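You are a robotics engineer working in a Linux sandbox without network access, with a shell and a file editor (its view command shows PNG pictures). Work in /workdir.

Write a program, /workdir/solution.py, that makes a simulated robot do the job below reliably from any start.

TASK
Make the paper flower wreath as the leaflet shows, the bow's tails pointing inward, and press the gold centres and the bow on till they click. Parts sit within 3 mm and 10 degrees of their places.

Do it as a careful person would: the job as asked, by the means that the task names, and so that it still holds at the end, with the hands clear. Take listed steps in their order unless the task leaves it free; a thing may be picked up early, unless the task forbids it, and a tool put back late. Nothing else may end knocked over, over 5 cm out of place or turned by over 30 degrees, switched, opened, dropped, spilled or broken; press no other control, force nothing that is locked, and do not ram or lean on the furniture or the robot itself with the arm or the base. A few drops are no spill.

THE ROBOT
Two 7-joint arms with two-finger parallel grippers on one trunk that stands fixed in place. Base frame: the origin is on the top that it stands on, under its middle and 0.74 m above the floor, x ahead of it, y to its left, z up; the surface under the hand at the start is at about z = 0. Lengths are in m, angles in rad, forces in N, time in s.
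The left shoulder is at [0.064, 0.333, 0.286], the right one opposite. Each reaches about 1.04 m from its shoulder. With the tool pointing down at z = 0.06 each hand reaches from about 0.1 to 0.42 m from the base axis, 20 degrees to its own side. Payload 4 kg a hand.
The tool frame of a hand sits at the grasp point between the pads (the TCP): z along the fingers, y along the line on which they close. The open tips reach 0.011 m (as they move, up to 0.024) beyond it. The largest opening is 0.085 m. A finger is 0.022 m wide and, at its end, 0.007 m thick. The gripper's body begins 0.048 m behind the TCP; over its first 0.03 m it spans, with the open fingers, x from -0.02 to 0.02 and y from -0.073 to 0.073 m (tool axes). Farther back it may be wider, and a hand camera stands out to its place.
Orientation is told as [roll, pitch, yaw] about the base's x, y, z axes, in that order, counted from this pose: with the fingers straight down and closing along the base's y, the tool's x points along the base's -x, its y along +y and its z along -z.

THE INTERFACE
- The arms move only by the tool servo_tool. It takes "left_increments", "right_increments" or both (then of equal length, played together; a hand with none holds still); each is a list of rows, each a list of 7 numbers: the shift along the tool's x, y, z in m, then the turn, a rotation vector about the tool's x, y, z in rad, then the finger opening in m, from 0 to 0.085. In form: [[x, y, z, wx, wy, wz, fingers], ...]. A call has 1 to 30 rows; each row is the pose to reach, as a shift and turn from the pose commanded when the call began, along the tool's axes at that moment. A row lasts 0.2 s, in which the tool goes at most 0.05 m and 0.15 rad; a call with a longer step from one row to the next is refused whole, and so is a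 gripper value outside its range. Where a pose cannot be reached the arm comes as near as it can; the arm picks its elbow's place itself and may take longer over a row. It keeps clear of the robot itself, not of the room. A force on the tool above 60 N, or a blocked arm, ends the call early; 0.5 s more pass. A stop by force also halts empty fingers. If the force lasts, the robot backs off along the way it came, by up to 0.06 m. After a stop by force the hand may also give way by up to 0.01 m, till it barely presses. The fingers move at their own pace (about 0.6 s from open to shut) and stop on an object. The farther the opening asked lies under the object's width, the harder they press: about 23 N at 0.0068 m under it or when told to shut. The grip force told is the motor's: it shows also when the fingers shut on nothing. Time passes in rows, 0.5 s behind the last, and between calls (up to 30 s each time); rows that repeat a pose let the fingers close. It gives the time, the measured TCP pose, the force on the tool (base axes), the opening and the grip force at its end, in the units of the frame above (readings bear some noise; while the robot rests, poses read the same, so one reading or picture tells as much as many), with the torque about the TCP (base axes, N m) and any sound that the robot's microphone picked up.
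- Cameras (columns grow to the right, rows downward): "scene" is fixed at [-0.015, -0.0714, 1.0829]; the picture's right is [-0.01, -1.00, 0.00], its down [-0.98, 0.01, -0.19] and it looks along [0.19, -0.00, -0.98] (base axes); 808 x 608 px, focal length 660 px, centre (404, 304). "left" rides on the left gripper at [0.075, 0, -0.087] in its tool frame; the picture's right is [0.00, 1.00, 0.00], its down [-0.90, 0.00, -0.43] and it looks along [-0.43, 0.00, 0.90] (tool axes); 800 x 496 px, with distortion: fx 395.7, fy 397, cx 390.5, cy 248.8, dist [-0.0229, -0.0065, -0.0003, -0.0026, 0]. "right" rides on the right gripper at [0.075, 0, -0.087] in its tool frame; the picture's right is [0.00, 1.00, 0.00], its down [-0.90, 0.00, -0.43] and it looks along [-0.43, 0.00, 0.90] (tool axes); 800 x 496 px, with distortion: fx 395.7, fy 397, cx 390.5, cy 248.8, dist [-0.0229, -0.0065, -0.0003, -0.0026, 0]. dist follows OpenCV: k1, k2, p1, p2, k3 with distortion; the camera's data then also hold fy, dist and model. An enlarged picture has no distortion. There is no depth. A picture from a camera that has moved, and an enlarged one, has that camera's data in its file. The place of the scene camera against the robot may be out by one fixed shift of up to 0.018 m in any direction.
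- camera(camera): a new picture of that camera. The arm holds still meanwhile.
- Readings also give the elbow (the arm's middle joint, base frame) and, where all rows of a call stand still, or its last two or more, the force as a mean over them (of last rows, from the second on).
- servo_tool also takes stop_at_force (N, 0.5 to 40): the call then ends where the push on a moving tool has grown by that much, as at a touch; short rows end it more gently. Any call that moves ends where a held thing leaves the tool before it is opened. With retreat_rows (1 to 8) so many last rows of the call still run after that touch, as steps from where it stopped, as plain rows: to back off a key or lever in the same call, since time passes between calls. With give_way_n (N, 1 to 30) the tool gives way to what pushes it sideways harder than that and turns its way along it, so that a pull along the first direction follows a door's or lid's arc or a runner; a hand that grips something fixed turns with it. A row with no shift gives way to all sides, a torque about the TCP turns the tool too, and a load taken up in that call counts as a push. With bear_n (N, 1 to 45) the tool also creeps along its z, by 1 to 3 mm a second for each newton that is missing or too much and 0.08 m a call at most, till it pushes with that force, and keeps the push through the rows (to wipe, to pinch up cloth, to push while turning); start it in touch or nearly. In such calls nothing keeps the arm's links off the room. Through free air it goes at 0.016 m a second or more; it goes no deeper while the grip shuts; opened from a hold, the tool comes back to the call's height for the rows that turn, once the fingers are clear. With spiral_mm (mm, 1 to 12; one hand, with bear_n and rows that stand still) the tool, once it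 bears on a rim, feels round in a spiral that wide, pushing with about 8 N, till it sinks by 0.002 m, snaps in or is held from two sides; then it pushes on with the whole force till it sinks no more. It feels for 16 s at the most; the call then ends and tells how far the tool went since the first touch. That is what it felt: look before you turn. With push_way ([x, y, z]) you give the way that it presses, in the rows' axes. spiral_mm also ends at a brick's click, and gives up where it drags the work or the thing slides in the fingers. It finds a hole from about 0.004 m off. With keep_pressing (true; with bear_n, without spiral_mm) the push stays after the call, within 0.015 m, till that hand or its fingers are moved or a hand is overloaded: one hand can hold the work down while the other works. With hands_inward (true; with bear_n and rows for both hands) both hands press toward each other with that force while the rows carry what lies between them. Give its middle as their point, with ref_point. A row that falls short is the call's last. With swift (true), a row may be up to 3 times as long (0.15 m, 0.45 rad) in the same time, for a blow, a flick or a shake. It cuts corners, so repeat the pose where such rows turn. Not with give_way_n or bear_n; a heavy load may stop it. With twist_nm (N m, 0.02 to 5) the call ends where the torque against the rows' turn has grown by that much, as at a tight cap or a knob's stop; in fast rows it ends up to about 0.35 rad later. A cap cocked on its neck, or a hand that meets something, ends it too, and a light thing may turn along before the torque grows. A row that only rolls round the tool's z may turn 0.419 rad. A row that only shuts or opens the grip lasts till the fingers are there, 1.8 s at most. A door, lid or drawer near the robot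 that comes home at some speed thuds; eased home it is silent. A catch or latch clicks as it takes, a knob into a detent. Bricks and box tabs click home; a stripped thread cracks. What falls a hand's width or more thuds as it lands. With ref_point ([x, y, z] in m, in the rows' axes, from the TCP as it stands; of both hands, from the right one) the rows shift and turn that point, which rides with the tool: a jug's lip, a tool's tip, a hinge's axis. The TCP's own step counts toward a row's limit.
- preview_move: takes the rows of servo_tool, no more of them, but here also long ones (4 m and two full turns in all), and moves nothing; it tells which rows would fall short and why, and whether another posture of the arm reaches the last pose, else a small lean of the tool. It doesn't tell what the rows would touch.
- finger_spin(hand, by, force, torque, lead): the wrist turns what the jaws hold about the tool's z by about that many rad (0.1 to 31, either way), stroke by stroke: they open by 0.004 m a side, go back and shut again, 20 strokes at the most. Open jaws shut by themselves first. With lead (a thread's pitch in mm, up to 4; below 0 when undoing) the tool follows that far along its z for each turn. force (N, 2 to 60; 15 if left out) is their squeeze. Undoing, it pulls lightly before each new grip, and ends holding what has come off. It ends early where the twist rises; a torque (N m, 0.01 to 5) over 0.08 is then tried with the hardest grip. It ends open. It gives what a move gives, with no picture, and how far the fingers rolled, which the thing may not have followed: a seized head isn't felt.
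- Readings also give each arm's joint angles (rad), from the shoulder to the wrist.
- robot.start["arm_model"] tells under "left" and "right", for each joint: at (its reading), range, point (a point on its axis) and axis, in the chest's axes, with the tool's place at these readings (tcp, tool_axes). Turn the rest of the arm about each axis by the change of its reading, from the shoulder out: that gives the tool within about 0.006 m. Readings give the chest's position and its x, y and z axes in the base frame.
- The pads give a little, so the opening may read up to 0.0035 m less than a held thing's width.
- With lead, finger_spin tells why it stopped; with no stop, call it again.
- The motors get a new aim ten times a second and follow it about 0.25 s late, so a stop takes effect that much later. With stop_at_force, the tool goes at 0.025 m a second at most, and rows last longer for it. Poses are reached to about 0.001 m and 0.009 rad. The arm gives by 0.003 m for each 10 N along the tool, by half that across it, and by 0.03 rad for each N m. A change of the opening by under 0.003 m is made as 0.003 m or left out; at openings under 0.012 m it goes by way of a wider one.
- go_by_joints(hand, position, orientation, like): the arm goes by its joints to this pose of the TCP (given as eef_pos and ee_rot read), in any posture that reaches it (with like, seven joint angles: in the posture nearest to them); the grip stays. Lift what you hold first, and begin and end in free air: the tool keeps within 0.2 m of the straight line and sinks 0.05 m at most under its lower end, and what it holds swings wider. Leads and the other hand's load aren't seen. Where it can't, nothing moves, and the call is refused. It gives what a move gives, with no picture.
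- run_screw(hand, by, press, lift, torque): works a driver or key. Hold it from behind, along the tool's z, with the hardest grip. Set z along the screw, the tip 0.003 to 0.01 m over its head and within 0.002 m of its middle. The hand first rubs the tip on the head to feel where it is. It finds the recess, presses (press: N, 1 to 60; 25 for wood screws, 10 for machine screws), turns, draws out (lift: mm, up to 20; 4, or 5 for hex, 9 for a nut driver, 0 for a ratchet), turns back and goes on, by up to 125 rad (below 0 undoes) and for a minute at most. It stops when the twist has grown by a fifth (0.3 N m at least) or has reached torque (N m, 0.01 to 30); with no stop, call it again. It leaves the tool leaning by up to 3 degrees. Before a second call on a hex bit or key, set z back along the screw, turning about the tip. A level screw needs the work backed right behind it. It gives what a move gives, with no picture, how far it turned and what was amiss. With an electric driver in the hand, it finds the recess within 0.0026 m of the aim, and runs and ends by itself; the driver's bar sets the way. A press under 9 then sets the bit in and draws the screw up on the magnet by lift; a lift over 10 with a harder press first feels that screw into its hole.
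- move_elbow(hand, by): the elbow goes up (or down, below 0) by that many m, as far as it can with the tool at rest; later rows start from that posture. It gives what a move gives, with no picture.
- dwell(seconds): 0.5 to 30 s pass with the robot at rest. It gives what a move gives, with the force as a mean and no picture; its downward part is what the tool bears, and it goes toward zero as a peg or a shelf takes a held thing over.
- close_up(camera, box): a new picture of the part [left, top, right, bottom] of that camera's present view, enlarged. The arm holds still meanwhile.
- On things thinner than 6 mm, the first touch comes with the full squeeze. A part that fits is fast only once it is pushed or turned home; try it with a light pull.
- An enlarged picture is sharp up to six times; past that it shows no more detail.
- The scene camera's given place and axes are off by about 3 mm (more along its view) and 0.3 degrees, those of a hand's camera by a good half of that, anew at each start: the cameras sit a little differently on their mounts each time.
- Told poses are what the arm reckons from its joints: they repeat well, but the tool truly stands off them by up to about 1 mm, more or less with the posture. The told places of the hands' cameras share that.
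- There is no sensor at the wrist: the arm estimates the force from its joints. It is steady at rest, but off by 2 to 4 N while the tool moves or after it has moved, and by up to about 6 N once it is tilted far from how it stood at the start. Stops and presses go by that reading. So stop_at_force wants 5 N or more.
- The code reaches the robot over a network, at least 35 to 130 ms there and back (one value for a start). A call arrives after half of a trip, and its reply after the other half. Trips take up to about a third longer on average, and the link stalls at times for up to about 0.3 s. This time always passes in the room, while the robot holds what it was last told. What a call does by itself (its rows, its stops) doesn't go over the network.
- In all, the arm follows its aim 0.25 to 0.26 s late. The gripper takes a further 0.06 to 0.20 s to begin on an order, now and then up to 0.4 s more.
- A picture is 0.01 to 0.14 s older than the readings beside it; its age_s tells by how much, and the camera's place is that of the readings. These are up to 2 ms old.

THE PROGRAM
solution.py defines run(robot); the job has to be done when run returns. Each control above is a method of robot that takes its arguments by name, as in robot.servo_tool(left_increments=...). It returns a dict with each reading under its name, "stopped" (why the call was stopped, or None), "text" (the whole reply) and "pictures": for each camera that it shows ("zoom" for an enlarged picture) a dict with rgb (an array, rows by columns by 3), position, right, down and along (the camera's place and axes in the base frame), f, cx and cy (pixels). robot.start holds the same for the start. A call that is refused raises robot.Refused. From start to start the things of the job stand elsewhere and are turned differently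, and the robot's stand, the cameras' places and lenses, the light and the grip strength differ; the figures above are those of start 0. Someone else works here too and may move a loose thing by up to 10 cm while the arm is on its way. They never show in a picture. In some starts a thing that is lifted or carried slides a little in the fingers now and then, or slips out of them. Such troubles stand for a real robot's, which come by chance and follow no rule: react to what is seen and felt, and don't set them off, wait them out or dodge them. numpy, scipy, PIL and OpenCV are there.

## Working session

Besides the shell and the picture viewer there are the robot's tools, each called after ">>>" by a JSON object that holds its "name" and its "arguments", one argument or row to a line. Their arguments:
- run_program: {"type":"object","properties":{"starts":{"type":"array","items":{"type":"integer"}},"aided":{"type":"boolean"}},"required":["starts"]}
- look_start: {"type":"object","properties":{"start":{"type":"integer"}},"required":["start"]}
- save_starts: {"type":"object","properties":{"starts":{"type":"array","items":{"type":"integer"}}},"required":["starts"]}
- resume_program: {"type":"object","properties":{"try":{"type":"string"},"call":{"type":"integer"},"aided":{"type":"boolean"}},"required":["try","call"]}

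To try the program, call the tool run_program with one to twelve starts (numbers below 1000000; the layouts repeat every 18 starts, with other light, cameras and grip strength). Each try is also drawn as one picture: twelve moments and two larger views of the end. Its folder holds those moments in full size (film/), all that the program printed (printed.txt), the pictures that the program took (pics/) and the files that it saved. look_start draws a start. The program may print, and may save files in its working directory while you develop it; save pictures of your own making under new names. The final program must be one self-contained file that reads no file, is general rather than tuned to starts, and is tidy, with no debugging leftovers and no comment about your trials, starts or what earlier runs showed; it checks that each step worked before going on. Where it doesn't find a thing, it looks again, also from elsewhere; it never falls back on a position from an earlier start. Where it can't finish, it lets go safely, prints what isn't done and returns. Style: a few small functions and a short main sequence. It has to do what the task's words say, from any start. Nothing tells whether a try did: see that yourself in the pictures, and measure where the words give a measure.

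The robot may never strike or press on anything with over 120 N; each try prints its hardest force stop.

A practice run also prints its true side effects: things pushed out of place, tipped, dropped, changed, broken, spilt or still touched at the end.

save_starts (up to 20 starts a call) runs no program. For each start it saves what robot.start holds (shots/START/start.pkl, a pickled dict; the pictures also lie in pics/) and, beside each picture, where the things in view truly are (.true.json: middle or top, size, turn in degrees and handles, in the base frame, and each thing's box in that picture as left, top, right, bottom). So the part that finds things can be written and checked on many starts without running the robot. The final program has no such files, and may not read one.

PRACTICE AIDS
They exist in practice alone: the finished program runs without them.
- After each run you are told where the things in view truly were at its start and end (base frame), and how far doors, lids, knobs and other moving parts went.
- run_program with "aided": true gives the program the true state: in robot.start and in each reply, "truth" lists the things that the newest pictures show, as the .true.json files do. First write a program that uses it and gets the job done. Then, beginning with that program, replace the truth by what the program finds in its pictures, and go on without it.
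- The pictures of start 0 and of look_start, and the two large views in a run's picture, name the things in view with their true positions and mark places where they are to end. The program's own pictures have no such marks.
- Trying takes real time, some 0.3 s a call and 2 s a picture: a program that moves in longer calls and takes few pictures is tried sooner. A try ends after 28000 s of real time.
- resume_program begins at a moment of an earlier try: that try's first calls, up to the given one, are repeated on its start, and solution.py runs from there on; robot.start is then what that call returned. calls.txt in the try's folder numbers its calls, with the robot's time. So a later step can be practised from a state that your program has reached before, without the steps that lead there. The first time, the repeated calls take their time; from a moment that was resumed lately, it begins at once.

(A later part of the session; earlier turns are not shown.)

```bash
cd /workdir && ls && cat src/a_kit.py
```

```text
cal1.py
cal2.py
cal3.py
e1.py
e2.py
e3.py
g1.py
g2.py
g3.py
lib0.py
lib1.py
pics
runs
shots
solution.py
src
start0
t_vis.py
util.py
v
"""Makes the paper flower wreath.

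Each part is found in the pictures, taken with the arm and posture that clear the room best,
measured in the fingers, lined up over its peg, put on and checked. Lengths are in m, angles in
rad, and a pose is a 4 x 4 matrix in the base frame.
"""
from dataclasses import dataclass
from itertools import product

import cv2
import numpy as np
from scipy.ndimage import map_coordinates
from scipy.optimize import least_squares
from scipy.spatial.transform import Rotation

MM = 0.001
DEG = np.pi / 180


# ---------------------------------------------------------------- geometry

def pose(position=(0, 0, 0), yaw=0.0, tilt=(0, 0)):
    """A pose turned by yaw about z, then by the rotation vector tilt about the base's x and y."""
    result = np.eye(4)
    result[:3, :3] = (Rotation.from_rotvec([*tilt, 0]) * Rotation.from_euler("z", yaw)).as_matrix()
    result[:3, 3] = position
    return result


def shifted(frame, x=0.0, y=0.0, z=0.0):
    return pose((x, y, z)) @ frame


def apply(frame, points):
    return np.asarray(points) @ frame[:3, :3].T + frame[:3, 3]


def yaw_of(frame):
    return np.arctan2(frame[1, 0] - frame[0, 1], frame[0, 0] + frame[1, 1])


def tilt_of(frame):
    return np.arccos(min(1.0, abs(frame[2, 2])))


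def wrap(angle, period=2 * np.pi):
    return (angle + period / 2) % period - period / 2


def length(vectors):
    return np.linalg.norm(vectors, axis=-1)


def circle(radius, z, count=24):
    angles = np.linspace(0, 2 * np.pi, count + 1)
    return np.stack([radius * np.cos(angles), radius * np.sin(angles), np.full(count + 1, z)], 1)


def edges(corners, spacing=np.inf, margin=0.0):
    """Short pieces (start, end) spread along a polyline, leaving out a margin at its corners."""
    pieces = []
    for a, b in zip(np.array(corners[:-1], float), np.array(corners[1:], float)):
        span = length(b - a)
        count = max(1, round(span / spacing))
        for along in margin + (span - 2 * margin) * (np.arange(count) + 0.5) / count:
            pieces.append([a + (b - a) * along / span, a + (b - a) * (along / span + 0.01)])
    return np.array(pieces)


# ---------------------------------------------------------------- the kit and the leaflet's plan

@dataclass(frozen=True, eq=False)
class Shape:
    """A kind of part. Its origin is the lower end of its hole. Sizes are in m."""
    radius: float           # of the circle that holds it
    width: float            # between the pads
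    grip_height: float      # of the fingertips over its base
    seat: float             # height of its base on the wreath
    release: float          # height over the seat at which the fingers still clear the layer below
    period: float           # turn after which it looks the same; 0 if it is round
    yaw: float              # on the wreath, whose y axis points to the bow
    area: float             # seen from above
    outline: np.ndarray = None
    marks: np.ndarray = None    # edges of its dark print, which lies to their left


def flower_lines(rim, vein_end):
    """Outline and veins of six petals; rim holds the radii (mm) at 0, 7, ... 28 degrees."""
    def on_petal(x, y):
        return x, y, 3.4 + 0.305 * (np.hypot(x, y) - 8.5)

    radii = np.r_[rim[:0:-1], rim]
    angles = np.arange(-28, 29, 7) * DEG
    petal = edges([on_petal(r * np.cos(a), r * np.sin(a)) for r, a in zip(radii, angles)])
    strip = [on_petal(x, y) for x, y in
             ((8.5, -0.35), (vein_end, -0.35), (vein_end, 0.35), (8.5, 0.35), (8.5, -0.35))]
    ends = np.concatenate([edges(strip[1:3]), edges(strip[3:5])])
    sides = [edges(side, (vein_end - 8.5) / 4, 0.7) for side in (strip[0:2], strip[2:4])]
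    vein = np.concatenate([ends, ends, *sides])
    outline = [apply(pose(yaw=k * 60 * DEG), np.concatenate([petal, sides[0]])) for k in range(6)]
    marks = [apply(pose(yaw=k * 60 * DEG), vein) for k in range(6)]
    return np.concatenate([*outline, edges(circle(2.4, 3.0, 8))]) * MM, np.concatenate(marks) * MM


def bow_lines():
    """Outline and dark insets of the bow, whose tails point along its -y."""
    inset = edges([(8.4, -1.6, 10.2), (25.5, -7.3, 10.2), (25.5, 8.7, 10.2), (8.4, 1.6, 10.2),
                   (8.4, -1.6, 10.2)], 3, 1)
    loop = edges([(7, -4.4, 10.2), (29, -11.5, 10.2), (29, 13.3, 10.2), (7, 4.8, 10.2)], 4, 3)
    tail = edges([(2.4, -9, 1.4), (9.1, -29.8, 1.4), (13, -23.8, 1.4), (19.9, -25, 1.4),
                  (12.2, -9, 1.4)], 3, 0.5)
    half = np.concatenate([inset, loop, tail])
    mirror = np.array([-1, 1, 1])
    return (np.concatenate([half, half * mirror]) * MM,
            np.concatenate([inset, inset[:, ::-1] * mirror]) * MM)


SHAPES = {
    "leaf": Shape(0.0285, 0.0507, 0.0040, 0.010, 0.0008, 60 * DEG, 0, 1850e-6,
                  *flower_lines([28.3, 27.4, 25.3, 22.7, 18.7], 23.95)),
    "large": Shape(0.024, 0.0445, 0.0035, 0.013, 0.0042, 60 * DEG, 30 * DEG, 1600e-6,
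                   *flower_lines([23.8, 23.6, 23.2, 21.9, 18.6], 19.94)),
    "small": Shape(0.0166, 0.031, 0.0024, 0.016, 0.0038, 60 * DEG, 0, 770e-6,
                   *flower_lines([16.6, 16.5, 16.1, 15.3, 13.0], 13.85)),
    "centre": Shape(0.006, 0.012, 0.0045, 0.019, 0, 0, 0, 150e-6),
    "bow": Shape(0.032, 0.058, 0.0030, 0.010, 0, 360 * DEG, 0, 1250e-6, *bow_lines()),
}
CENTRE_PROFILE = np.array([(6, 0), (6, 9.5), (4.4, 12), (2, 13)]) * MM      # radius, height

RING_INNER, RING_OUTER, RING_TOP, PEG_CIRCLE = 0.047, 0.095, 0.010, 0.071
PEGS = {"white": (200 * DEG, 0.025), "red": (270 * DEG, 0.025), "blue": (340 * DEG, 0.025),
        "bow": (90 * DEG, 0.0175)}      # bearing on the ring, height of the tip
FLOWERS = ("white", "red", "blue")
STEPS = ([("leaf", "green", peg) for peg in FLOWERS]            # shape, colour, peg
         + [("large", peg, peg) for peg in FLOWERS]
         + [("small", peg, peg) for peg in FLOWERS]
         + [("centre", "gold", peg) for peg in FLOWERS]
         + [("bow", "purple", "bow")])

# The leaflet's frame lies at the middle of its foot, x toward its back. Its drawings of the ring
# are given by their middle (to the left, up the sheet) and their half height.
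LEAFLET_HALF, LEAFLET_SHEET, LEAFLET_SLOPE, LEAFLET_DEPTH = 0.21, 0.30, 61.5 * DEG, 0.18
DRAWINGS = ((0.152, 0.19, 0.035), (0.051, 0.19, 0.035), (-0.05, 0.19, 0.035), (-0.15, 0.19, 0.035),
            (0.151, 0.058, 0.035), (-0.05, 0.07, 0.035), (-0.15, 0.065, 0.046))


def on_leaflet(left, up):
    return np.stack([up * np.cos(LEAFLET_SLOPE), left, up * np.sin(LEAFLET_SLOPE)], -1)


def peg_tip(ring, peg):
    bearing, height = PEGS[peg]
    return apply(ring, [PEG_CIRCLE * np.cos(bearing), PEG_CIRCLE * np.sin(bearing), height])
```

```bash
cd /workdir && cat src/b_vision.py
```

```text
# ---------------------------------------------------------------- pictures

HUES = {"red": (1.3, 0.1), "purple": (0.65, 0.9), "blue": (-0.46, 0.42), "green": (-0.42, -0.65),
        "gold": (0.27, -1.1)}       # log(R / G) and log(B / G) against the grey of the table


class Picture:
    """A picture without distortion, kept as the logarithm of its colours, with its camera."""

    def __init__(self, log, position, axes, focal, centre):
        self.log, self.position, self.axes = log, position, axes
        self.focal, self.centre = focal, centre

    @classmethod
    def of(cls, data, shift=0.0):
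        rgb = np.ascontiguousarray(data["rgb"])
        focal = np.array([data["f"], data.get("fy", data["f"])])
        centre = np.array([data["cx"], data["cy"]])
        if data.get("dist") is not None:
            matrix = np.array([[focal[0], 0, centre[0]], [0, focal[1], centre[1]], [0, 0, 1]])
            rgb = cv2.undistort(rgb, matrix, np.array(data["dist"], float))
        axes = np.array([data["right"], data["down"], data["along"]], float)
        return cls(np.log(rgb.astype(np.float32) + 8), np.add(data["position"], shift), axes,
                   focal, centre - 0.5)

    def depth(self, points):
        return (points - self.position) @ self.axes[2]

    def project(self, points):
        local = (points - self.position) @ self.axes.T
        return self.centre + self.focal * local[..., :2] / np.maximum(local[..., 2:], 1e-3)

    def at_height(self, pixel, z):
        ray = np.r_[(pixel - self.centre) / self.focal, 1] @ self.axes
        return self.position + ray * (z - self.position[2]) / ray[2]

    def around(self, point, half, step):
        """The part within half of a point, resampled so that a pixel there measures step."""
        scale = self.depth(point) / (self.focal * step)
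        size = round(half / step)
        offset = size - self.project(point) * scale
        log = self.log
        if scale[0] < 0.9:
            log = cv2.GaussianBlur(log, (0, 0), 0.4 / scale[0])
        log = cv2.warpAffine(log, np.c_[np.diag(scale), offset], (2 * size, 2 * size),
                             flags=cv2.INTER_CUBIC, borderMode=cv2.BORDER_REPLICATE)
        return Picture(log, self.position, self.axes, self.focal * scale,
                       self.centre * scale + offset)


def sample(image, pixels, order=1):
    return map_coordinates(image, [pixels[..., 1], pixels[..., 0]], order=order)


def blur(image, sigma):
    return cv2.GaussianBlur(image, (0, 0), sigma)


def goldness(log):
    """Positive on gold, near zero or below on the table, the ring and the flowers."""
    red, green, blue = np.moveaxis(log, -1, 0)
    return np.minimum(green - blue, 4 * (red - green) + 0.6) - 2 * np.maximum(red - green - 0.6, 0)


def edge_field(log, spread):
    """The direction of the edges at each pixel, as a complex number of twice their angle."""
    smooth = blur(log, 0.9)
    slope = (cv2.Sobel(smooth, cv2.CV_32F, 1, 0) + 1j * cv2.Sobel(smooth, cv2.CV_32F, 0, 1)) / 8
    field = (slope ** 2).sum(2) / ((np.abs(slope) ** 2).sum(2) + 0.02 ** 2)
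    return blur(field.real.astype(np.float32), spread) + 1j * blur(field.imag.astype(np.float32), spread)


def match(picture, outlines, point, reach, step=0.25 * MM, bonus=None):
    """Finds which of the outlines shows best near point: its index, its level shift and its score."""
    size = max(length(lines - point).max() for lines in outlines)
    view = picture.around(point, size + reach + 4 * step, step)
    field = edge_field(view.log, 1.5)
    span = round(reach / step)
    best = (0, np.zeros(3), -np.inf)
    for index, lines in enumerate(outlines):
        pixels = view.project(lines)
        along = (pixels[:, 1] - pixels[:, 0]) @ [1, 1j]
        corners = np.clip(np.round(pixels[:, 0]).astype(int) - span, 0, len(field) - 2 * span - 1)
        score = sum((field[v:v + 2 * span + 1, u:u + 2 * span + 1] * weight).real
                    for (u, v), weight in zip(corners, -np.conj(along / np.abs(along)) ** 2))
        score /= len(lines)
        if bonus is not None:
            low = len(field) // 2 - span
            score += bonus(view.log)[low:low + 2 * span + 1, low:low + 2 * span + 1]
        if score.max() > best[2]:
            move = np.array(np.unravel_index(score.argmax(), score.shape))[::-1] - span
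            best = (index, view.at_height(view.project(point) + move, point[2]) - point, score.max())
    return best


def refine(view, image, lines_at, start, reaches):
    """Fits the parameters of lines_at to edges of image that are darker on the lines' left.

    Gives the parameters and the share of the lines that then lie on an edge.
    """
    values = np.array(start, float)
    for reach in reaches:
        pixels = view.project(lines_at(values))
        along = pixels[:, 1] - pixels[:, 0]
        normals = along[:, ::-1] * [-1, 1] / length(along)[:, None]
        offsets = np.arange(-reach - 1, reach + 1.01, 0.125)
        profile = sample(image, pixels[:, :1] + offsets[:, None] * normals[:, None], 3)
        rise = profile[:, 16:] - profile[:, :-16]
        found = pixels[:, 0] + offsets[8:-8][rise.argmax(1), None] * normals
        clear = rise.max(1) > 0.3 * np.median(rise.max(1))

        def misses(trial):
            return ((view.project(lines_at(trial)[:, 0]) - found) * normals).sum(1) * clear

        values = least_squares(misses, values, loss="cauchy", f_scale=max(0.6, reach / 5)).x
    return values, np.mean(clear & (np.abs(misses(values)) < 1.0))


def nudged(frame, values):
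    """The frame shifted by three values in mm and turned by up to three more, in degrees."""
    result = shifted(frame, *values[:3] * MM)
    turn = np.r_[values[3:], 0, 0, 0][:3] * DEG
    result[:3, :3] = Rotation.from_rotvec(turn).as_matrix() @ frame[:3, :3]
    return result


def centre_outline(picture, frame):
    """The silhouette of a gold centre, running counterclockwise as the camera sees it."""
    points = apply(frame, np.concatenate([circle(r, z, 36)[:-1] for r, z in CENTRE_PROFILE]))
    hull = cv2.convexHull(picture.project(points).astype(np.float32), clockwise=True,
                          returnPoints=False)[:, 0]
    return edges(points[np.r_[hull, hull[0]]], 1 * MM)


def rough_pose(picture, shape, guesses, reach):
    """The best of the guessed poses of a part, shifted level onto its outline, and its score."""
    outlines = [centre_outline(picture, guess) if shape.outline is None else apply(guess, shape.outline)
                for guess in guesses]
    index, shift, score = match(picture, outlines, guesses[0][:3, 3], reach)
    return shifted(guesses[index], *shift), score


def exact_pose(picture, shape, guess):
    """The full pose of a printed part in an enlarged picture, and how well its print fits."""
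    view = picture.around(guess[:3, 3], shape.radius + 0.012, 0.1 * MM)
    values, share = refine(view, blur(view.log.mean(2), 1.0),
                           lambda trial: apply(nudged(guess, trial), shape.marks),
                           np.zeros(6), (10, 7, 4, 3))
    return nudged(guess, values), share


def find_peg(picture, guess, reach):
    """The middle of the flat tip of a peg near guess, or None."""
    def gold_core(log):
        return np.clip(blur(goldness(log), 4), 0, 0.5)

    rim = edges(circle(1 * MM, 0, 20)) + guess
    _, shift, score = match(picture, [rim], guess, reach, 0.08 * MM, gold_core)
    return guess + shift if score > 0.6 else None


def camera_shift(picture, tool):
    """How far a hand's camera truly sits off its told place, judged by the open pads in view."""
    inner = edges([(-11, 42.5, -25), (-11, 42.5, 5)], 3)
    sole = edges([(-6, 42.5, 11), (9, 42.5, 11)], 3)
    tip = edges([(11, 43.5, 11), (11, 48.5, 11)], 1)
    heel = edges([(-11, 45.5, -26.5), (-11, 43, -26.5)], 1)
    pad = np.concatenate([inner, sole, tip, heel])[:, ::-1]
    lines = apply(tool, np.concatenate([pad, pad[:, ::-1] * [1, -1, 1]]) * MM)
    values, share = refine(picture, blur(picture.log.mean(2), 0.7), lambda trial: lines - trial * MM,
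                           np.zeros(3), (12, 8, 4, 2))
    return tool[:3, :3].T @ values * MM if share > 0.6 and length(values) < 6 else None


def find_leaflet(pictures):
    """The leaflet's frame, from where its green drawings show, and how well they do."""
    def drawn(scale, count):
        return np.concatenate([on_leaflet(left + 0.045 * scale * unit[:, 0], up + half * scale * unit[:, 1])
                               for left, up, half in DRAWINGS for unit in [circle(1, 0, count)[:-1]]])

    ink, paper = drawn(0.76, 10), np.concatenate([drawn(0.25, 4), drawn(1.25, 6)])
    greens = []
    for picture in pictures:
        log = picture.log - np.median(picture.log - picture.log[..., 1:2], axis=(0, 1))
        greens.append(blur(((2 * log[..., 1] - log[..., 0] - log[..., 2]) > 0.22).astype(np.float32), 1.5))

    def scores(places, yaw):
        turn = pose(yaw=yaw)
        return sum(sign * sample(green, picture.project(places[:, None] + apply(turn, points)), 0).mean(1)
                   for picture, green in zip(pictures, greens) for sign, points in ((1, ink), (-1, paper)))

    best = (0.0, np.array([0.45, 0, 0]), 0.0)
    for reach, step, turn, turn_step in ((0.33, 0.015, 72, 6), (0.021, 0.003, 6, 1)):
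        grid = np.arange(-reach, reach + 1e-6, step)
        places = best[1] + np.array(list(product(grid, grid, [0])))
        for yaw in best[2] + np.arange(-turn, turn + 1, turn_step) * DEG:
            score = scores(places, yaw)
            if score.max() > best[0]:
                best = (score.max(), places[score.argmax()], yaw)
    return pose(best[1], best[2]), best[0]


CELL = 0.002
TABLE = np.stack(np.meshgrid(np.arange(-0.1, 0.9, CELL), np.arange(-0.8, 0.8, CELL), [0.005],
                             indexing="ij"), -1)[:, :, 0]


def cell_of(point):
    index = np.round((point[:2] - TABLE[0, 0, :2]) / CELL).astype(int)
    return tuple(np.clip(index, 0, np.array(TABLE.shape[:2]) - 1))


def top_view(picture, leaflet, spheres):
    """The table from above: a mask for each colour, and the mask of what the picture shows."""
    shown = np.ones(picture.log.shape[:2], np.uint8)
    for *middle, radius in spheres:
        depth = picture.depth(np.array(middle))
        if depth > radius:
            pixel = np.round(picture.project(np.array(middle))).astype(int)
            cv2.circle(shown, tuple(pixel.tolist()), int(picture.focal[0] * radius / depth), 0, -1)
    pixels = picture.project(TABLE).astype(np.float32)
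    shown = cv2.remap(shown, pixels, None, cv2.INTER_NEAREST) > 0

    local = apply(np.linalg.inv(leaflet), TABLE)
    eye = apply(np.linalg.inv(leaflet), picture.position)
    normal = np.array([-np.sin(LEAFLET_SLOPE), 0, np.cos(LEAFLET_SLOPE)])
    share = np.clip(eye @ normal / ((eye - local) @ normal + 1e-9), 0, 1)
    hit = eye + (local - eye) * share[..., None]
    shown &= ~((local[..., 0] > -0.008) & (np.abs(hit[..., 1]) < LEAFLET_HALF + 0.012)
               & (hit[..., 2] < LEAFLET_SHEET)) & (local[..., 0] < LEAFLET_DEPTH)
    distance = length(TABLE - picture.position)
    shown &= (distance < 2 * picture.position[2]) & (picture.depth(TABLE) > 0.02)

    log = cv2.remap(blur(picture.log, 0.6), pixels, None, cv2.INTER_LINEAR)
    if not shown.any():
        return {name: shown for name in (*HUES, "white")}, shown
    tint = log[..., ::2] - log[..., 1:2]
    tint -= np.median(tint[shown & (length(tint) < 0.25)], axis=0)
    hue = (tint @ np.array([value / length(value) for value in HUES.values()]).T).argmax(-1)
    masks = {name: (hue == k) & (length(tint) > 0.42 * length(value)) & shown
             for k, (name, value) in enumerate(HUES.items())}
    light = np.exp(log.mean(-1)).clip(0, 255).astype(np.uint8)
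    masks["white"] = (light > 1.2 * cv2.medianBlur(light, 51)) & (length(tint) < 0.25) & shown
    return masks, shown


def find_parts(masks, shown):
    """The loose parts in a top view: (shape, colour, place)."""
    kinds = {"green": ("leaf",), "gold": ("centre",), "purple": ("bow",)}
    whole = cv2.erode(shown.astype(np.uint8), np.ones((5, 5))) > 0
    parts = []
    for colour, mask in masks.items():
        mask = cv2.morphologyEx(mask.astype(np.uint8), cv2.MORPH_CLOSE, np.ones((3, 3)))
        if colour == "white":
            mask = cv2.morphologyEx(mask, cv2.MORPH_OPEN, np.ones((3, 3)))
        for contour in cv2.findContours(mask, cv2.RETR_EXTERNAL, cv2.CHAIN_APPROX_NONE)[0]:
            (column, row), radius = cv2.minEnclosingCircle(contour)
            area = (cv2.contourArea(contour) + len(contour) / 2 + 1) * CELL ** 2
            if not whole[contour[:, 0, 1], contour[:, 0, 0]].all():
                continue
            for name in kinds.get(colour, ("large", "small")):
                shape = SHAPES[name]
                slack = 2.2 if name == "centre" else 1.4
                if 1 / slack < area / shape.area < slack and abs(radius * CELL - shape.radius) < 0.0055:
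                    parts.append((name, colour, np.array([*TABLE[0, 0, :2] + CELL * np.array([row, column]), 0])))
    return parts


def find_ring(masks):
    """The middle of the ring in a top view, and the share of it that shows."""
    distance = length(np.mgrid[-58:59, -58:59].T * CELL)
    band = ((distance > RING_INNER) & (distance < RING_OUTER)).astype(np.float32)
    kernel = (band - (1 - band) * (distance < 0.115)) / band.sum()
    score = cv2.filter2D(masks["green"].astype(np.float32), -1, kernel.astype(np.float32))
    return TABLE[np.unravel_index(score.argmax(), score.shape)] * [1, 1, 0], score.max()


def ring_pose(picture, middle):
    """The ring's pose, from the uneven spacing of its pegs, and how well they show."""
    rims = np.concatenate([edges(circle(r, RING_TOP, 60)) for r in (RING_INNER, RING_OUTER)])
    _, shift, _ = match(picture, [rims + middle], middle, 0.01, 0.5 * MM)
    view = picture.around(middle, 0.12, 0.5 * MM)
    gold = cv2.dilate(np.clip(blur(goldness(view.log), 1.2), 0, 0.5), np.ones((5, 5)))
    rings = [pose(middle + shift, yaw) for yaw in np.arange(0, 360, 0.5) * DEG]
    tips = np.array([[peg_tip(ring, peg) for peg in PEGS] for ring in rings])
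    score = sample(blur(gold, 2), view.project(tips)).mean(1) / 0.5
    return rings[score.argmax()], score.max()
```

```bash
cd /workdir && cat src/c_arm.py && cat t_vis.py && cat util.py && cat lib1.py
```

```text
# ---------------------------------------------------------------- the robot's body

FINGERS_DOWN = np.diag([-1.0, 1.0, -1.0, 1.0])
UPPER_ARM, FOREARM, HAND = 0.4208, 0.3143, 0.3095
MAST = np.array([(0, 0, 0.03, 0.05), (0, 0, 0.075, 0.045), (0.04, 0, 0.11, 0.036),
                 (0, 0, 0.115, 0.04), (-0.07, 0, 0.115, 0.045)]
                + [(0.033 - 0.265 * z, 0, z, 0.027) for z in np.arange(0.16, 1.0, 0.035)])


def tip_reach(opening):
    """How far the fingertips stand beyond the TCP at this opening."""
    return np.interp(opening, (0, 0.015, 0.03, 0.046, 0.057, 0.066, 0.085),
                     (0.0240, 0.0242, 0.0234, 0.0215, 0.0196, 0.0173, 0.0108))


def hand_spheres(opening):
    """Spheres (x, y, z, radius) round the hand in the tool frame; the fingers come first."""
    tip, half = tip_reach(opening), opening / 2
    paired = ((0, half + 0.004, tip - 0.01, 0.013), (0, half + 0.009, tip - 0.035, 0.016),
              (0, 0.03 + 0.6 * half, -0.045, 0.022), (0, 0.035 + 0.3 * half, -0.07, 0.022),
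              (0.055, 0.025, -0.162, 0.025))
    return np.array([(x, side * y, z, r) for x, y, z, r in paired for side in (1, -1)]
                    + [(0.08, 0, -0.097, 0.022), (0, 0, -0.09, 0.042), (0, 0, -0.13, 0.042),
                       (0, 0, -0.175, 0.043), (0, 0, -0.22, 0.04), (0, 0, -0.265, 0.04)])


def gap(a, b):
    """The least distance between the spheres a (..., n, 4) and the spheres b (m, 4)."""
    squares = ((a[..., :3] ** 2).sum(-1)[..., None] + (b[:, :3] ** 2).sum(-1)
               - 2 * a[..., :3] @ b[:, :3].T)
    return (np.sqrt(np.maximum(squares, 0)) - a[..., 3:] - b[:, 3]).min((-1, -2))


class Chain:
    """The kinematics of one arm, for many postures at once."""

    def __init__(self, start, side):
        model, chest = start["arm_model"][side], np.array(start["chest position"])
        self.zero, self.limits = np.array(model["at"]), np.array(model["range"])
        self.points = np.array(model["point"]) + chest
        self.axes = np.array(model["axis"]) / length(model["axis"])[:, None]
        self.tcp, self.tool_axes = np.array(model["tcp"]) + chest, np.array(model["tool_axes"]).T
        self.shoulder = np.array([*self.points[0, :2], self.points[1, 2]])
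        self.column = np.array([(*self.shoulder[:2], z, 0.048) for z in np.arange(0.03, 0.3, 0.042)])

    def forward(self, joints):
        """The joints' points and axes and the tool's poses."""
        turn, shift = np.tile(np.eye(3), (len(joints), 1, 1)), np.zeros((len(joints), 3))
        points, axes = [], []
        for point, axis, angles in zip(self.points, self.axes, (joints - self.zero).T):
            points.append(turn @ point + shift)
            axes.append(turn @ axis)
            turn = turn @ Rotation.from_rotvec(angles[:, None] * axis).as_matrix()
            shift = points[-1] - turn @ point
        tools = np.tile(np.eye(4), (len(joints), 1, 1))
        tools[:, :3, :3], tools[:, :3, 3] = turn @ self.tool_axes, turn @ self.tcp + shift
        return np.stack(points, 1), np.stack(axes, 1), tools

    def upright(self, tools):
        """Postures near the tool poses with the elbow straight over the line to the wrist."""
        wrist = tools[:, :3, 3] - HAND * tools[:, :3, 2] - self.shoulder
        span = np.clip(length(wrist), 0.2, 0.73)
        joints = np.zeros((len(tools), 7))
        joints[:, 0] = np.arctan2(wrist[:, 1], wrist[:, 0]) * np.sign(self.axes[0, 2])
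        joints[:, 1] = (np.arctan2(length(wrist[:, :2]), wrist[:, 2])
                        - np.arccos((UPPER_ARM ** 2 + span ** 2 - FOREARM ** 2) / (2 * UPPER_ARM * span)))
        joints[:, 3] = np.arccos((span ** 2 - UPPER_ARM ** 2 - FOREARM ** 2) / (2 * UPPER_ARM * FOREARM))
        joints[:, 5] = np.pi - joints[:, 1] - joints[:, 3]
        _, axes, reached = self.forward(joints)
        have, want = reached[:, :3, 0], tools[:, :3, 0]
        joints[:, 6] = np.arctan2((np.cross(have, want) * axes[:, 6]).sum(1), (have * want).sum(1))
        return joints

    def inverse(self, tools, seeds):
        """Postures for the tool poses that keep the seeds' third joint, and which are usable."""
        joints, free = seeds.copy(), [0, 1, 3, 4, 5, 6]
        for _ in range(16):
            points, axes, reached = self.forward(joints)
            turn = Rotation.from_matrix(tools[:, :3, :3] @ reached[:, :3, :3].transpose(0, 2, 1))
            error = np.hstack([tools[:, :3, 3] - reached[:, :3, 3], 0.3 * turn.as_rotvec()])
            levers = reached[:, None, :3, 3] - points
            jacobian = np.concatenate([np.cross(axes, levers), 0.3 * axes], 2)[:, free]
            step = np.linalg.solve(jacobian @ jacobian.transpose(0, 2, 1) + 1e-5 * np.eye(6),
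                                   jacobian @ error[..., None])[..., 0]
            joints[:, free] += step / np.maximum(1, np.abs(step).max(1, keepdims=True) / 0.5)
        joints = wrap(joints)
        spare = np.minimum(joints - self.limits[:, 0] - (0.2, 0.1, 0.2, 0.3, 0.2, 0.1, 0.2),
                           self.limits[:, 1] - joints - (0.2, 0.1, 0.2, 0.04, 0.2, 0.1, 0.2))
        return joints, (length(error) < 1 * MM) & (spare > 0).all(1)

    def spheres(self, joints, opening):
        """Spheres round the moving links, from the fingers to the shoulder."""
        points, axes, tools = self.forward(joints)
        hand = hand_spheres(opening)
        middles = [tools[:, :3, :3] @ sphere[:3] + tools[:, :3, 3] for sphere in hand]
        radii = list(hand[:, 3])
        for joint, above, wide, radius in ((5, 3, 0.022, 0.044), (3, 1, 0.026, 0.053), (1, None, 0.026, 0.053)):
            middles += [points[:, joint] + side * wide * axes[:, joint] for side in (1, -1)]
            radii += [radius] * 2
            if above is not None:
                shares = np.arange(1, 7) / 7
                middles += [points[:, joint] + s * (points[:, above] - points[:, joint]) for s in shares]
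                radii += [radius - 0.002] * 6
        middles = np.stack(middles, 1)
        return np.concatenate([middles, np.broadcast_to(np.array(radii)[:, None], (*middles.shape[:2], 1))], 2)


from util import *
import time
exec(''.join(open(f'src/{n}.py').read() for n in ('a_kit','b_vision','c_arm')))
np.set_printoptions(precision=3,suppress=True,linewidth=200)
def toolpose(s,side):
    T=np.eye(4);T[:3,:3]=Rotation.from_euler('xyz',s[side+'_ee_rot']).as_matrix();T[:3,3]=s[side+'_eef_pos'];return T@FINGERS_DOWN
NM={'leaf rosette':('leaf','green'),'gold flower centre':('centre','gold'),'purple paper bow':('bow','purple')}
for a in ('large','small'):
    for c in FLOWERS: NM[f'{a} {c} flower']=(a,c)
if __name__=='__main__':
  sh=[]
  for i in range(18):
    s=start(i);T=truth(i);P={k:Picture.of(v) for k,v in s['pictures'].items()}
    cs=[camera_shift(P[k],toolpose(s,k)) for k in ('left','right')];sh+=[c for c in cs if c is not None]
    t0=time.time();L,sc=find_leaflet(list(P.values()));t1=time.time()
    t=[t for t in T if 'leaflet' in t['name']][0];y=np.radians(t['yaw']+90);foot=np.array(t['centre'][:2])-0.0965*np.array([np.cos(y),np.sin(y)])
    print(i,'shift',[None if c is None else (c*1e3).round(1) for c in cs],'leaflet err',((L[:2,3]-foot)*1e3).round(),round(np.degrees(yaw_of(L)-y)),round(sc,2),'t',round(t1-t0,1))
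    sp={k:Chain(s,k).spheres(np.array([s[k+'_joint angles']]),0.085)[0] for k in ('left','right')}
    allsp=np.concatenate([*sp.values(),MAST,Chain(s,'left').column,Chain(s,'right').column])
    got=set();msg=''
    for k,p in P.items():
        t0=time.time();m,shown=top_view(p,L,allsp);f=find_parts(m,shown);r=find_ring(m)
        ring=[t for t in T if 'ring' in t['name']][0]
        if k=='scene' or r[1]>0.3: msg+=f' [{k} ring {((r[0][:2]-ring["centre"][:2])*1e3).round()} {r[1]:.2f}]'
        for n,c,pl in f:
            h=[j for j,t in enumerate(T) if NM.get(t['name'])==(n,c) and length(pl[:2]-t['centre'][:2])<0.03]
            if h: got.add(h[0])
            else: msg+=f' FALSE {k} {n} {c} {pl[:2]}'
        for j,t in enumerate(T):
            if t['name'] in NM and cv2.erode(shown.astype('u1'),np.ones((41,41)))[cell_of(np.array(t['centre']))] and not any((n,c)==NM[t['name']] and length(pl[:2]-t['centre'][:2])<0.03 for n,c,pl in f): msg+=f' MISS {k} {t["name"]} {t["centre"][:2]}'
    print('    found',len(got),msg,round(time.time()-t0,2))
  print(np.mean(sh,0)*1e3,np.std(sh,0)*1e3,len(sh))
import cv2,numpy as np,json,pickle
def sheet(fs,out,cols=2,scale=1):
    ims=[cv2.imread(f) if isinstance(f,str) else f for f in fs]
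    if scale!=1: ims=[cv2.resize(i,None,fx=scale,fy=scale,interpolation=cv2.INTER_AREA) for i in ims]
    H=max(i.shape[0] for i in ims);W=max(i.shape[1] for i in ims)
    ims=[cv2.copyMakeBorder(i,0,H-i.shape[0],0,W-i.shape[1],0) for i in ims]
    while len(ims)%cols: ims.append(ims[0]*0)
    cv2.imwrite(out,np.vstack([np.hstack(ims[i:i+cols]) for i in range(0,len(ims),cols)]))
def load(path):
    path=path.replace('.png','').replace('.json','')
    c=json.load(open(path+'.json'))
    for k in ('position','right','down','along','dist'):
        if k in c: c[k]=np.array(c[k],float)
    c['rgb']=cv2.imread(path+'.png')[...,::-1].copy()
    return c
def start(i): return pickle.load(open(f'/workdir/shots/{i}/start.pkl','rb'))
def truth(i):
    T={}
    for c in ('scene','left','right'):
        for t in json.load(open(f'/workdir/shots/{i}/pics/000_{c}.true.json'))['things']:
            T[(t['name'],tuple(t['centre']))]=t
    return list(T.values())
import numpy as np, cv2
from scipy.spatial.transform import Rotation as Rot
np.set_printoptions(precision=4,suppress=True,linewidth=200)
R0=np.diag([-1.,1,-1])
def down(yaw=0,pitch=0,roll=0): return Rot.from_euler('xyz',[roll,pitch,yaw]).as_matrix()@R0
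def wrap(a,p=2*np.pi): return (a+p/2)%p-p/2
class Kin:
    def __init__(s,start,side):
        m=start['arm_model'][side]
        s.at=np.array(m['at']); s.lim=np.array(m['range']); o=np.array(start['chest position'])
        s.pt=np.array(m['point'])+o; a=np.array(m['axis']); s.ax=a/np.linalg.norm(a,axis=1,keepdims=True)
        s.tcp=np.array(m['tcp'])+o; s.tool=np.array(m['tool_axes']).T
    def fk(s,q):
        q=np.atleast_2d(q); n=len(q); R=np.tile(np.eye(3),(n,1,1)); t=np.zeros((n,3)); P=[];A=[]
        for i in range(7):
            P.append(R@s.pt[i]+t); A.append(R@s.ax[i])
            R=R@Rot.from_rotvec((q[:,i]-s.at[i])[:,None]*s.ax[i]).as_matrix()
            t=P[-1]-R@s.pt[i]
        return np.stack(P,1),np.stack(A,1),R@s.tcp+t,R@s.tool
    def ik(s,p,R,j3=0.,seed=None):
        p=np.atleast_2d(p); R=R.reshape(-1,3,3); n=len(p)
        if seed is None:
            w=p-0.3095*R[:,:,2]-[*s.pt[0,:2],s.pt[1,2]]
            d=np.clip(np.linalg.norm(w,axis=1),0.2,0.733); a,b=0.4208,0.3143
            q=np.zeros((n,7)); q[:,0]=np.arctan2(w[:,1],w[:,0])*np.sign(s.ax[0,2])
            q[:,1]=np.arctan2(np.hypot(w[:,0],w[:,1]),w[:,2])-np.arccos((a*a+d*d-b*b)/(2*a*d))
            q[:,3]=np.arccos((d*d-a*a-b*b)/(2*a*b)); q[:,5]=np.pi-q[:,1]-q[:,3]
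            _,A,_,T=s.fk(q)
            q[:,6]=np.arctan2((np.cross(T[:,:,0],R[:,:,0])*A[:,6]).sum(1),(T[:,:,0]*R[:,:,0]).sum(1))
        else: q=np.atleast_2d(seed).copy()
        q[:,2]=j3; free=[0,1,3,4,5,6]
        for _ in range(25):
            P,A,t,T=s.fk(q)
            e=np.hstack([p-t,0.3*Rot.from_matrix(R@T.transpose(0,2,1)).as_rotvec()])
            J=np.concatenate([np.cross(A,t[:,None]-P),0.3*A],2)[:,free]
            dq=np.linalg.solve(J@J.transpose(0,2,1)+1e-5*np.eye(6),J@e[...,None])[...,0]
            q[:,free]+=dq/np.maximum(1,np.abs(dq).max(1,keepdims=True)/0.4)
        q=wrap(q)
        ok=(np.linalg.norm(e,axis=1)<5e-4)&(q>s.lim[:,0]).all(1)&(q<s.lim[:,1]).all(1)
        return q,ok
class Arm:
    def __init__(s,robot,side):
        s.robot=robot; s.side=side; s.k=Kin(robot.start,side) if 'arm_model' in robot.start else None
        s.take(robot.start); s.g=min(0.085,robot.start[side+'_grip_width'])
    def take(s,r):
        s.last=r; s.p=np.array(r[s.side+'_eef_pos']); a=r[s.side+'_ee_rot']; s.R=down(a[2],a[1],a[0])
    def log(s,r,tag):
        print(tag,s.side,'cmd',s.p.round(4),'got',r[s.side+'_eef_pos'],r[s.side+'_ee_rot'],'F',r[s.side+'_contact_force'],'w',r[s.side+'_grip_width'],r[s.side+'_grasp_force'],'q',r[s.side+'_joint angles'],r['stopped'],'t',r['time_s'])
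    def jump(s,p,R,j3=0.):
        q,ok=s.k.ik(np.array(p),R,j3); print('ik',q[0],ok)
        if not ok[0]: return None
        e=Rot.from_matrix(R@R0).as_euler('xyz')
        try: r=s.robot.go_by_joints(hand=s.side,position=[float(x) for x in p],orientation=[float(x) for x in e],like=[float(x) for x in q[0]])
        except s.robot.Refused as ex: print('REFUSED',ex); return None
        s.p=np.array(p,float); s.R=R; s.last=r; s.log(r,'jump'); return r
    def go(s,p=None,R=None,g=None,step=0.04,turn=0.13,hold=1,**kw):
        p=s.p if p is None else np.array(p,float); R=s.R if R is None else R; g=s.g if g is None else g
        while True:
            d=s.R.T@(p-s.p); w=Rot.from_matrix(s.R.T@R).as_rotvec()
            n=max(1,int(np.ceil(max(np.linalg.norm(d)/step,np.linalg.norm(w)/turn))))
            m=min(n,30-hold)
            rows=[[*(d*k/n),*(w*k/n),g] for k in range(1,m+1)]
            rows+=[rows[-1]]*hold
            r=s.robot.servo_tool(**{s.side+'_increments':[[float(x) for x in q] for q in rows]},**kw)
            s.p=s.p+s.R@(d*m/n); s.R=s.R@Rot.from_rotvec(w*m/n).as_matrix(); s.g=g; s.last=r
            s.log(r,'go')
            if r['stopped']: s.take(r)
            if m==n or r['stopped']: return r
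    def shot(s): return s.robot.camera(camera=s.side)['pictures'][s.side]
    def zoom(s,c,P,half):
        u,v=project(c,P); z=(np.array(P)-c['position'])@c['along']; h=max(half*c['f']/z,42)
        h=min(h,247); u=np.clip(u,h*1.6,799-h*1.6); v=np.clip(v,h,495-h)
        return s.robot.close_up(camera=s.side,box=[int(u-h*1.6),int(v-h),int(u+h*1.6),int(v+h)])['pictures']['zoom']
def project(c,P):
    d=np.array(P)-c['position']; z=d@c['along']
    return np.array([c['cx']+c['f']*(d@c['right'])/z,c['cy']+c.get('fy',c['f'])*(d@c['down'])/z])
```

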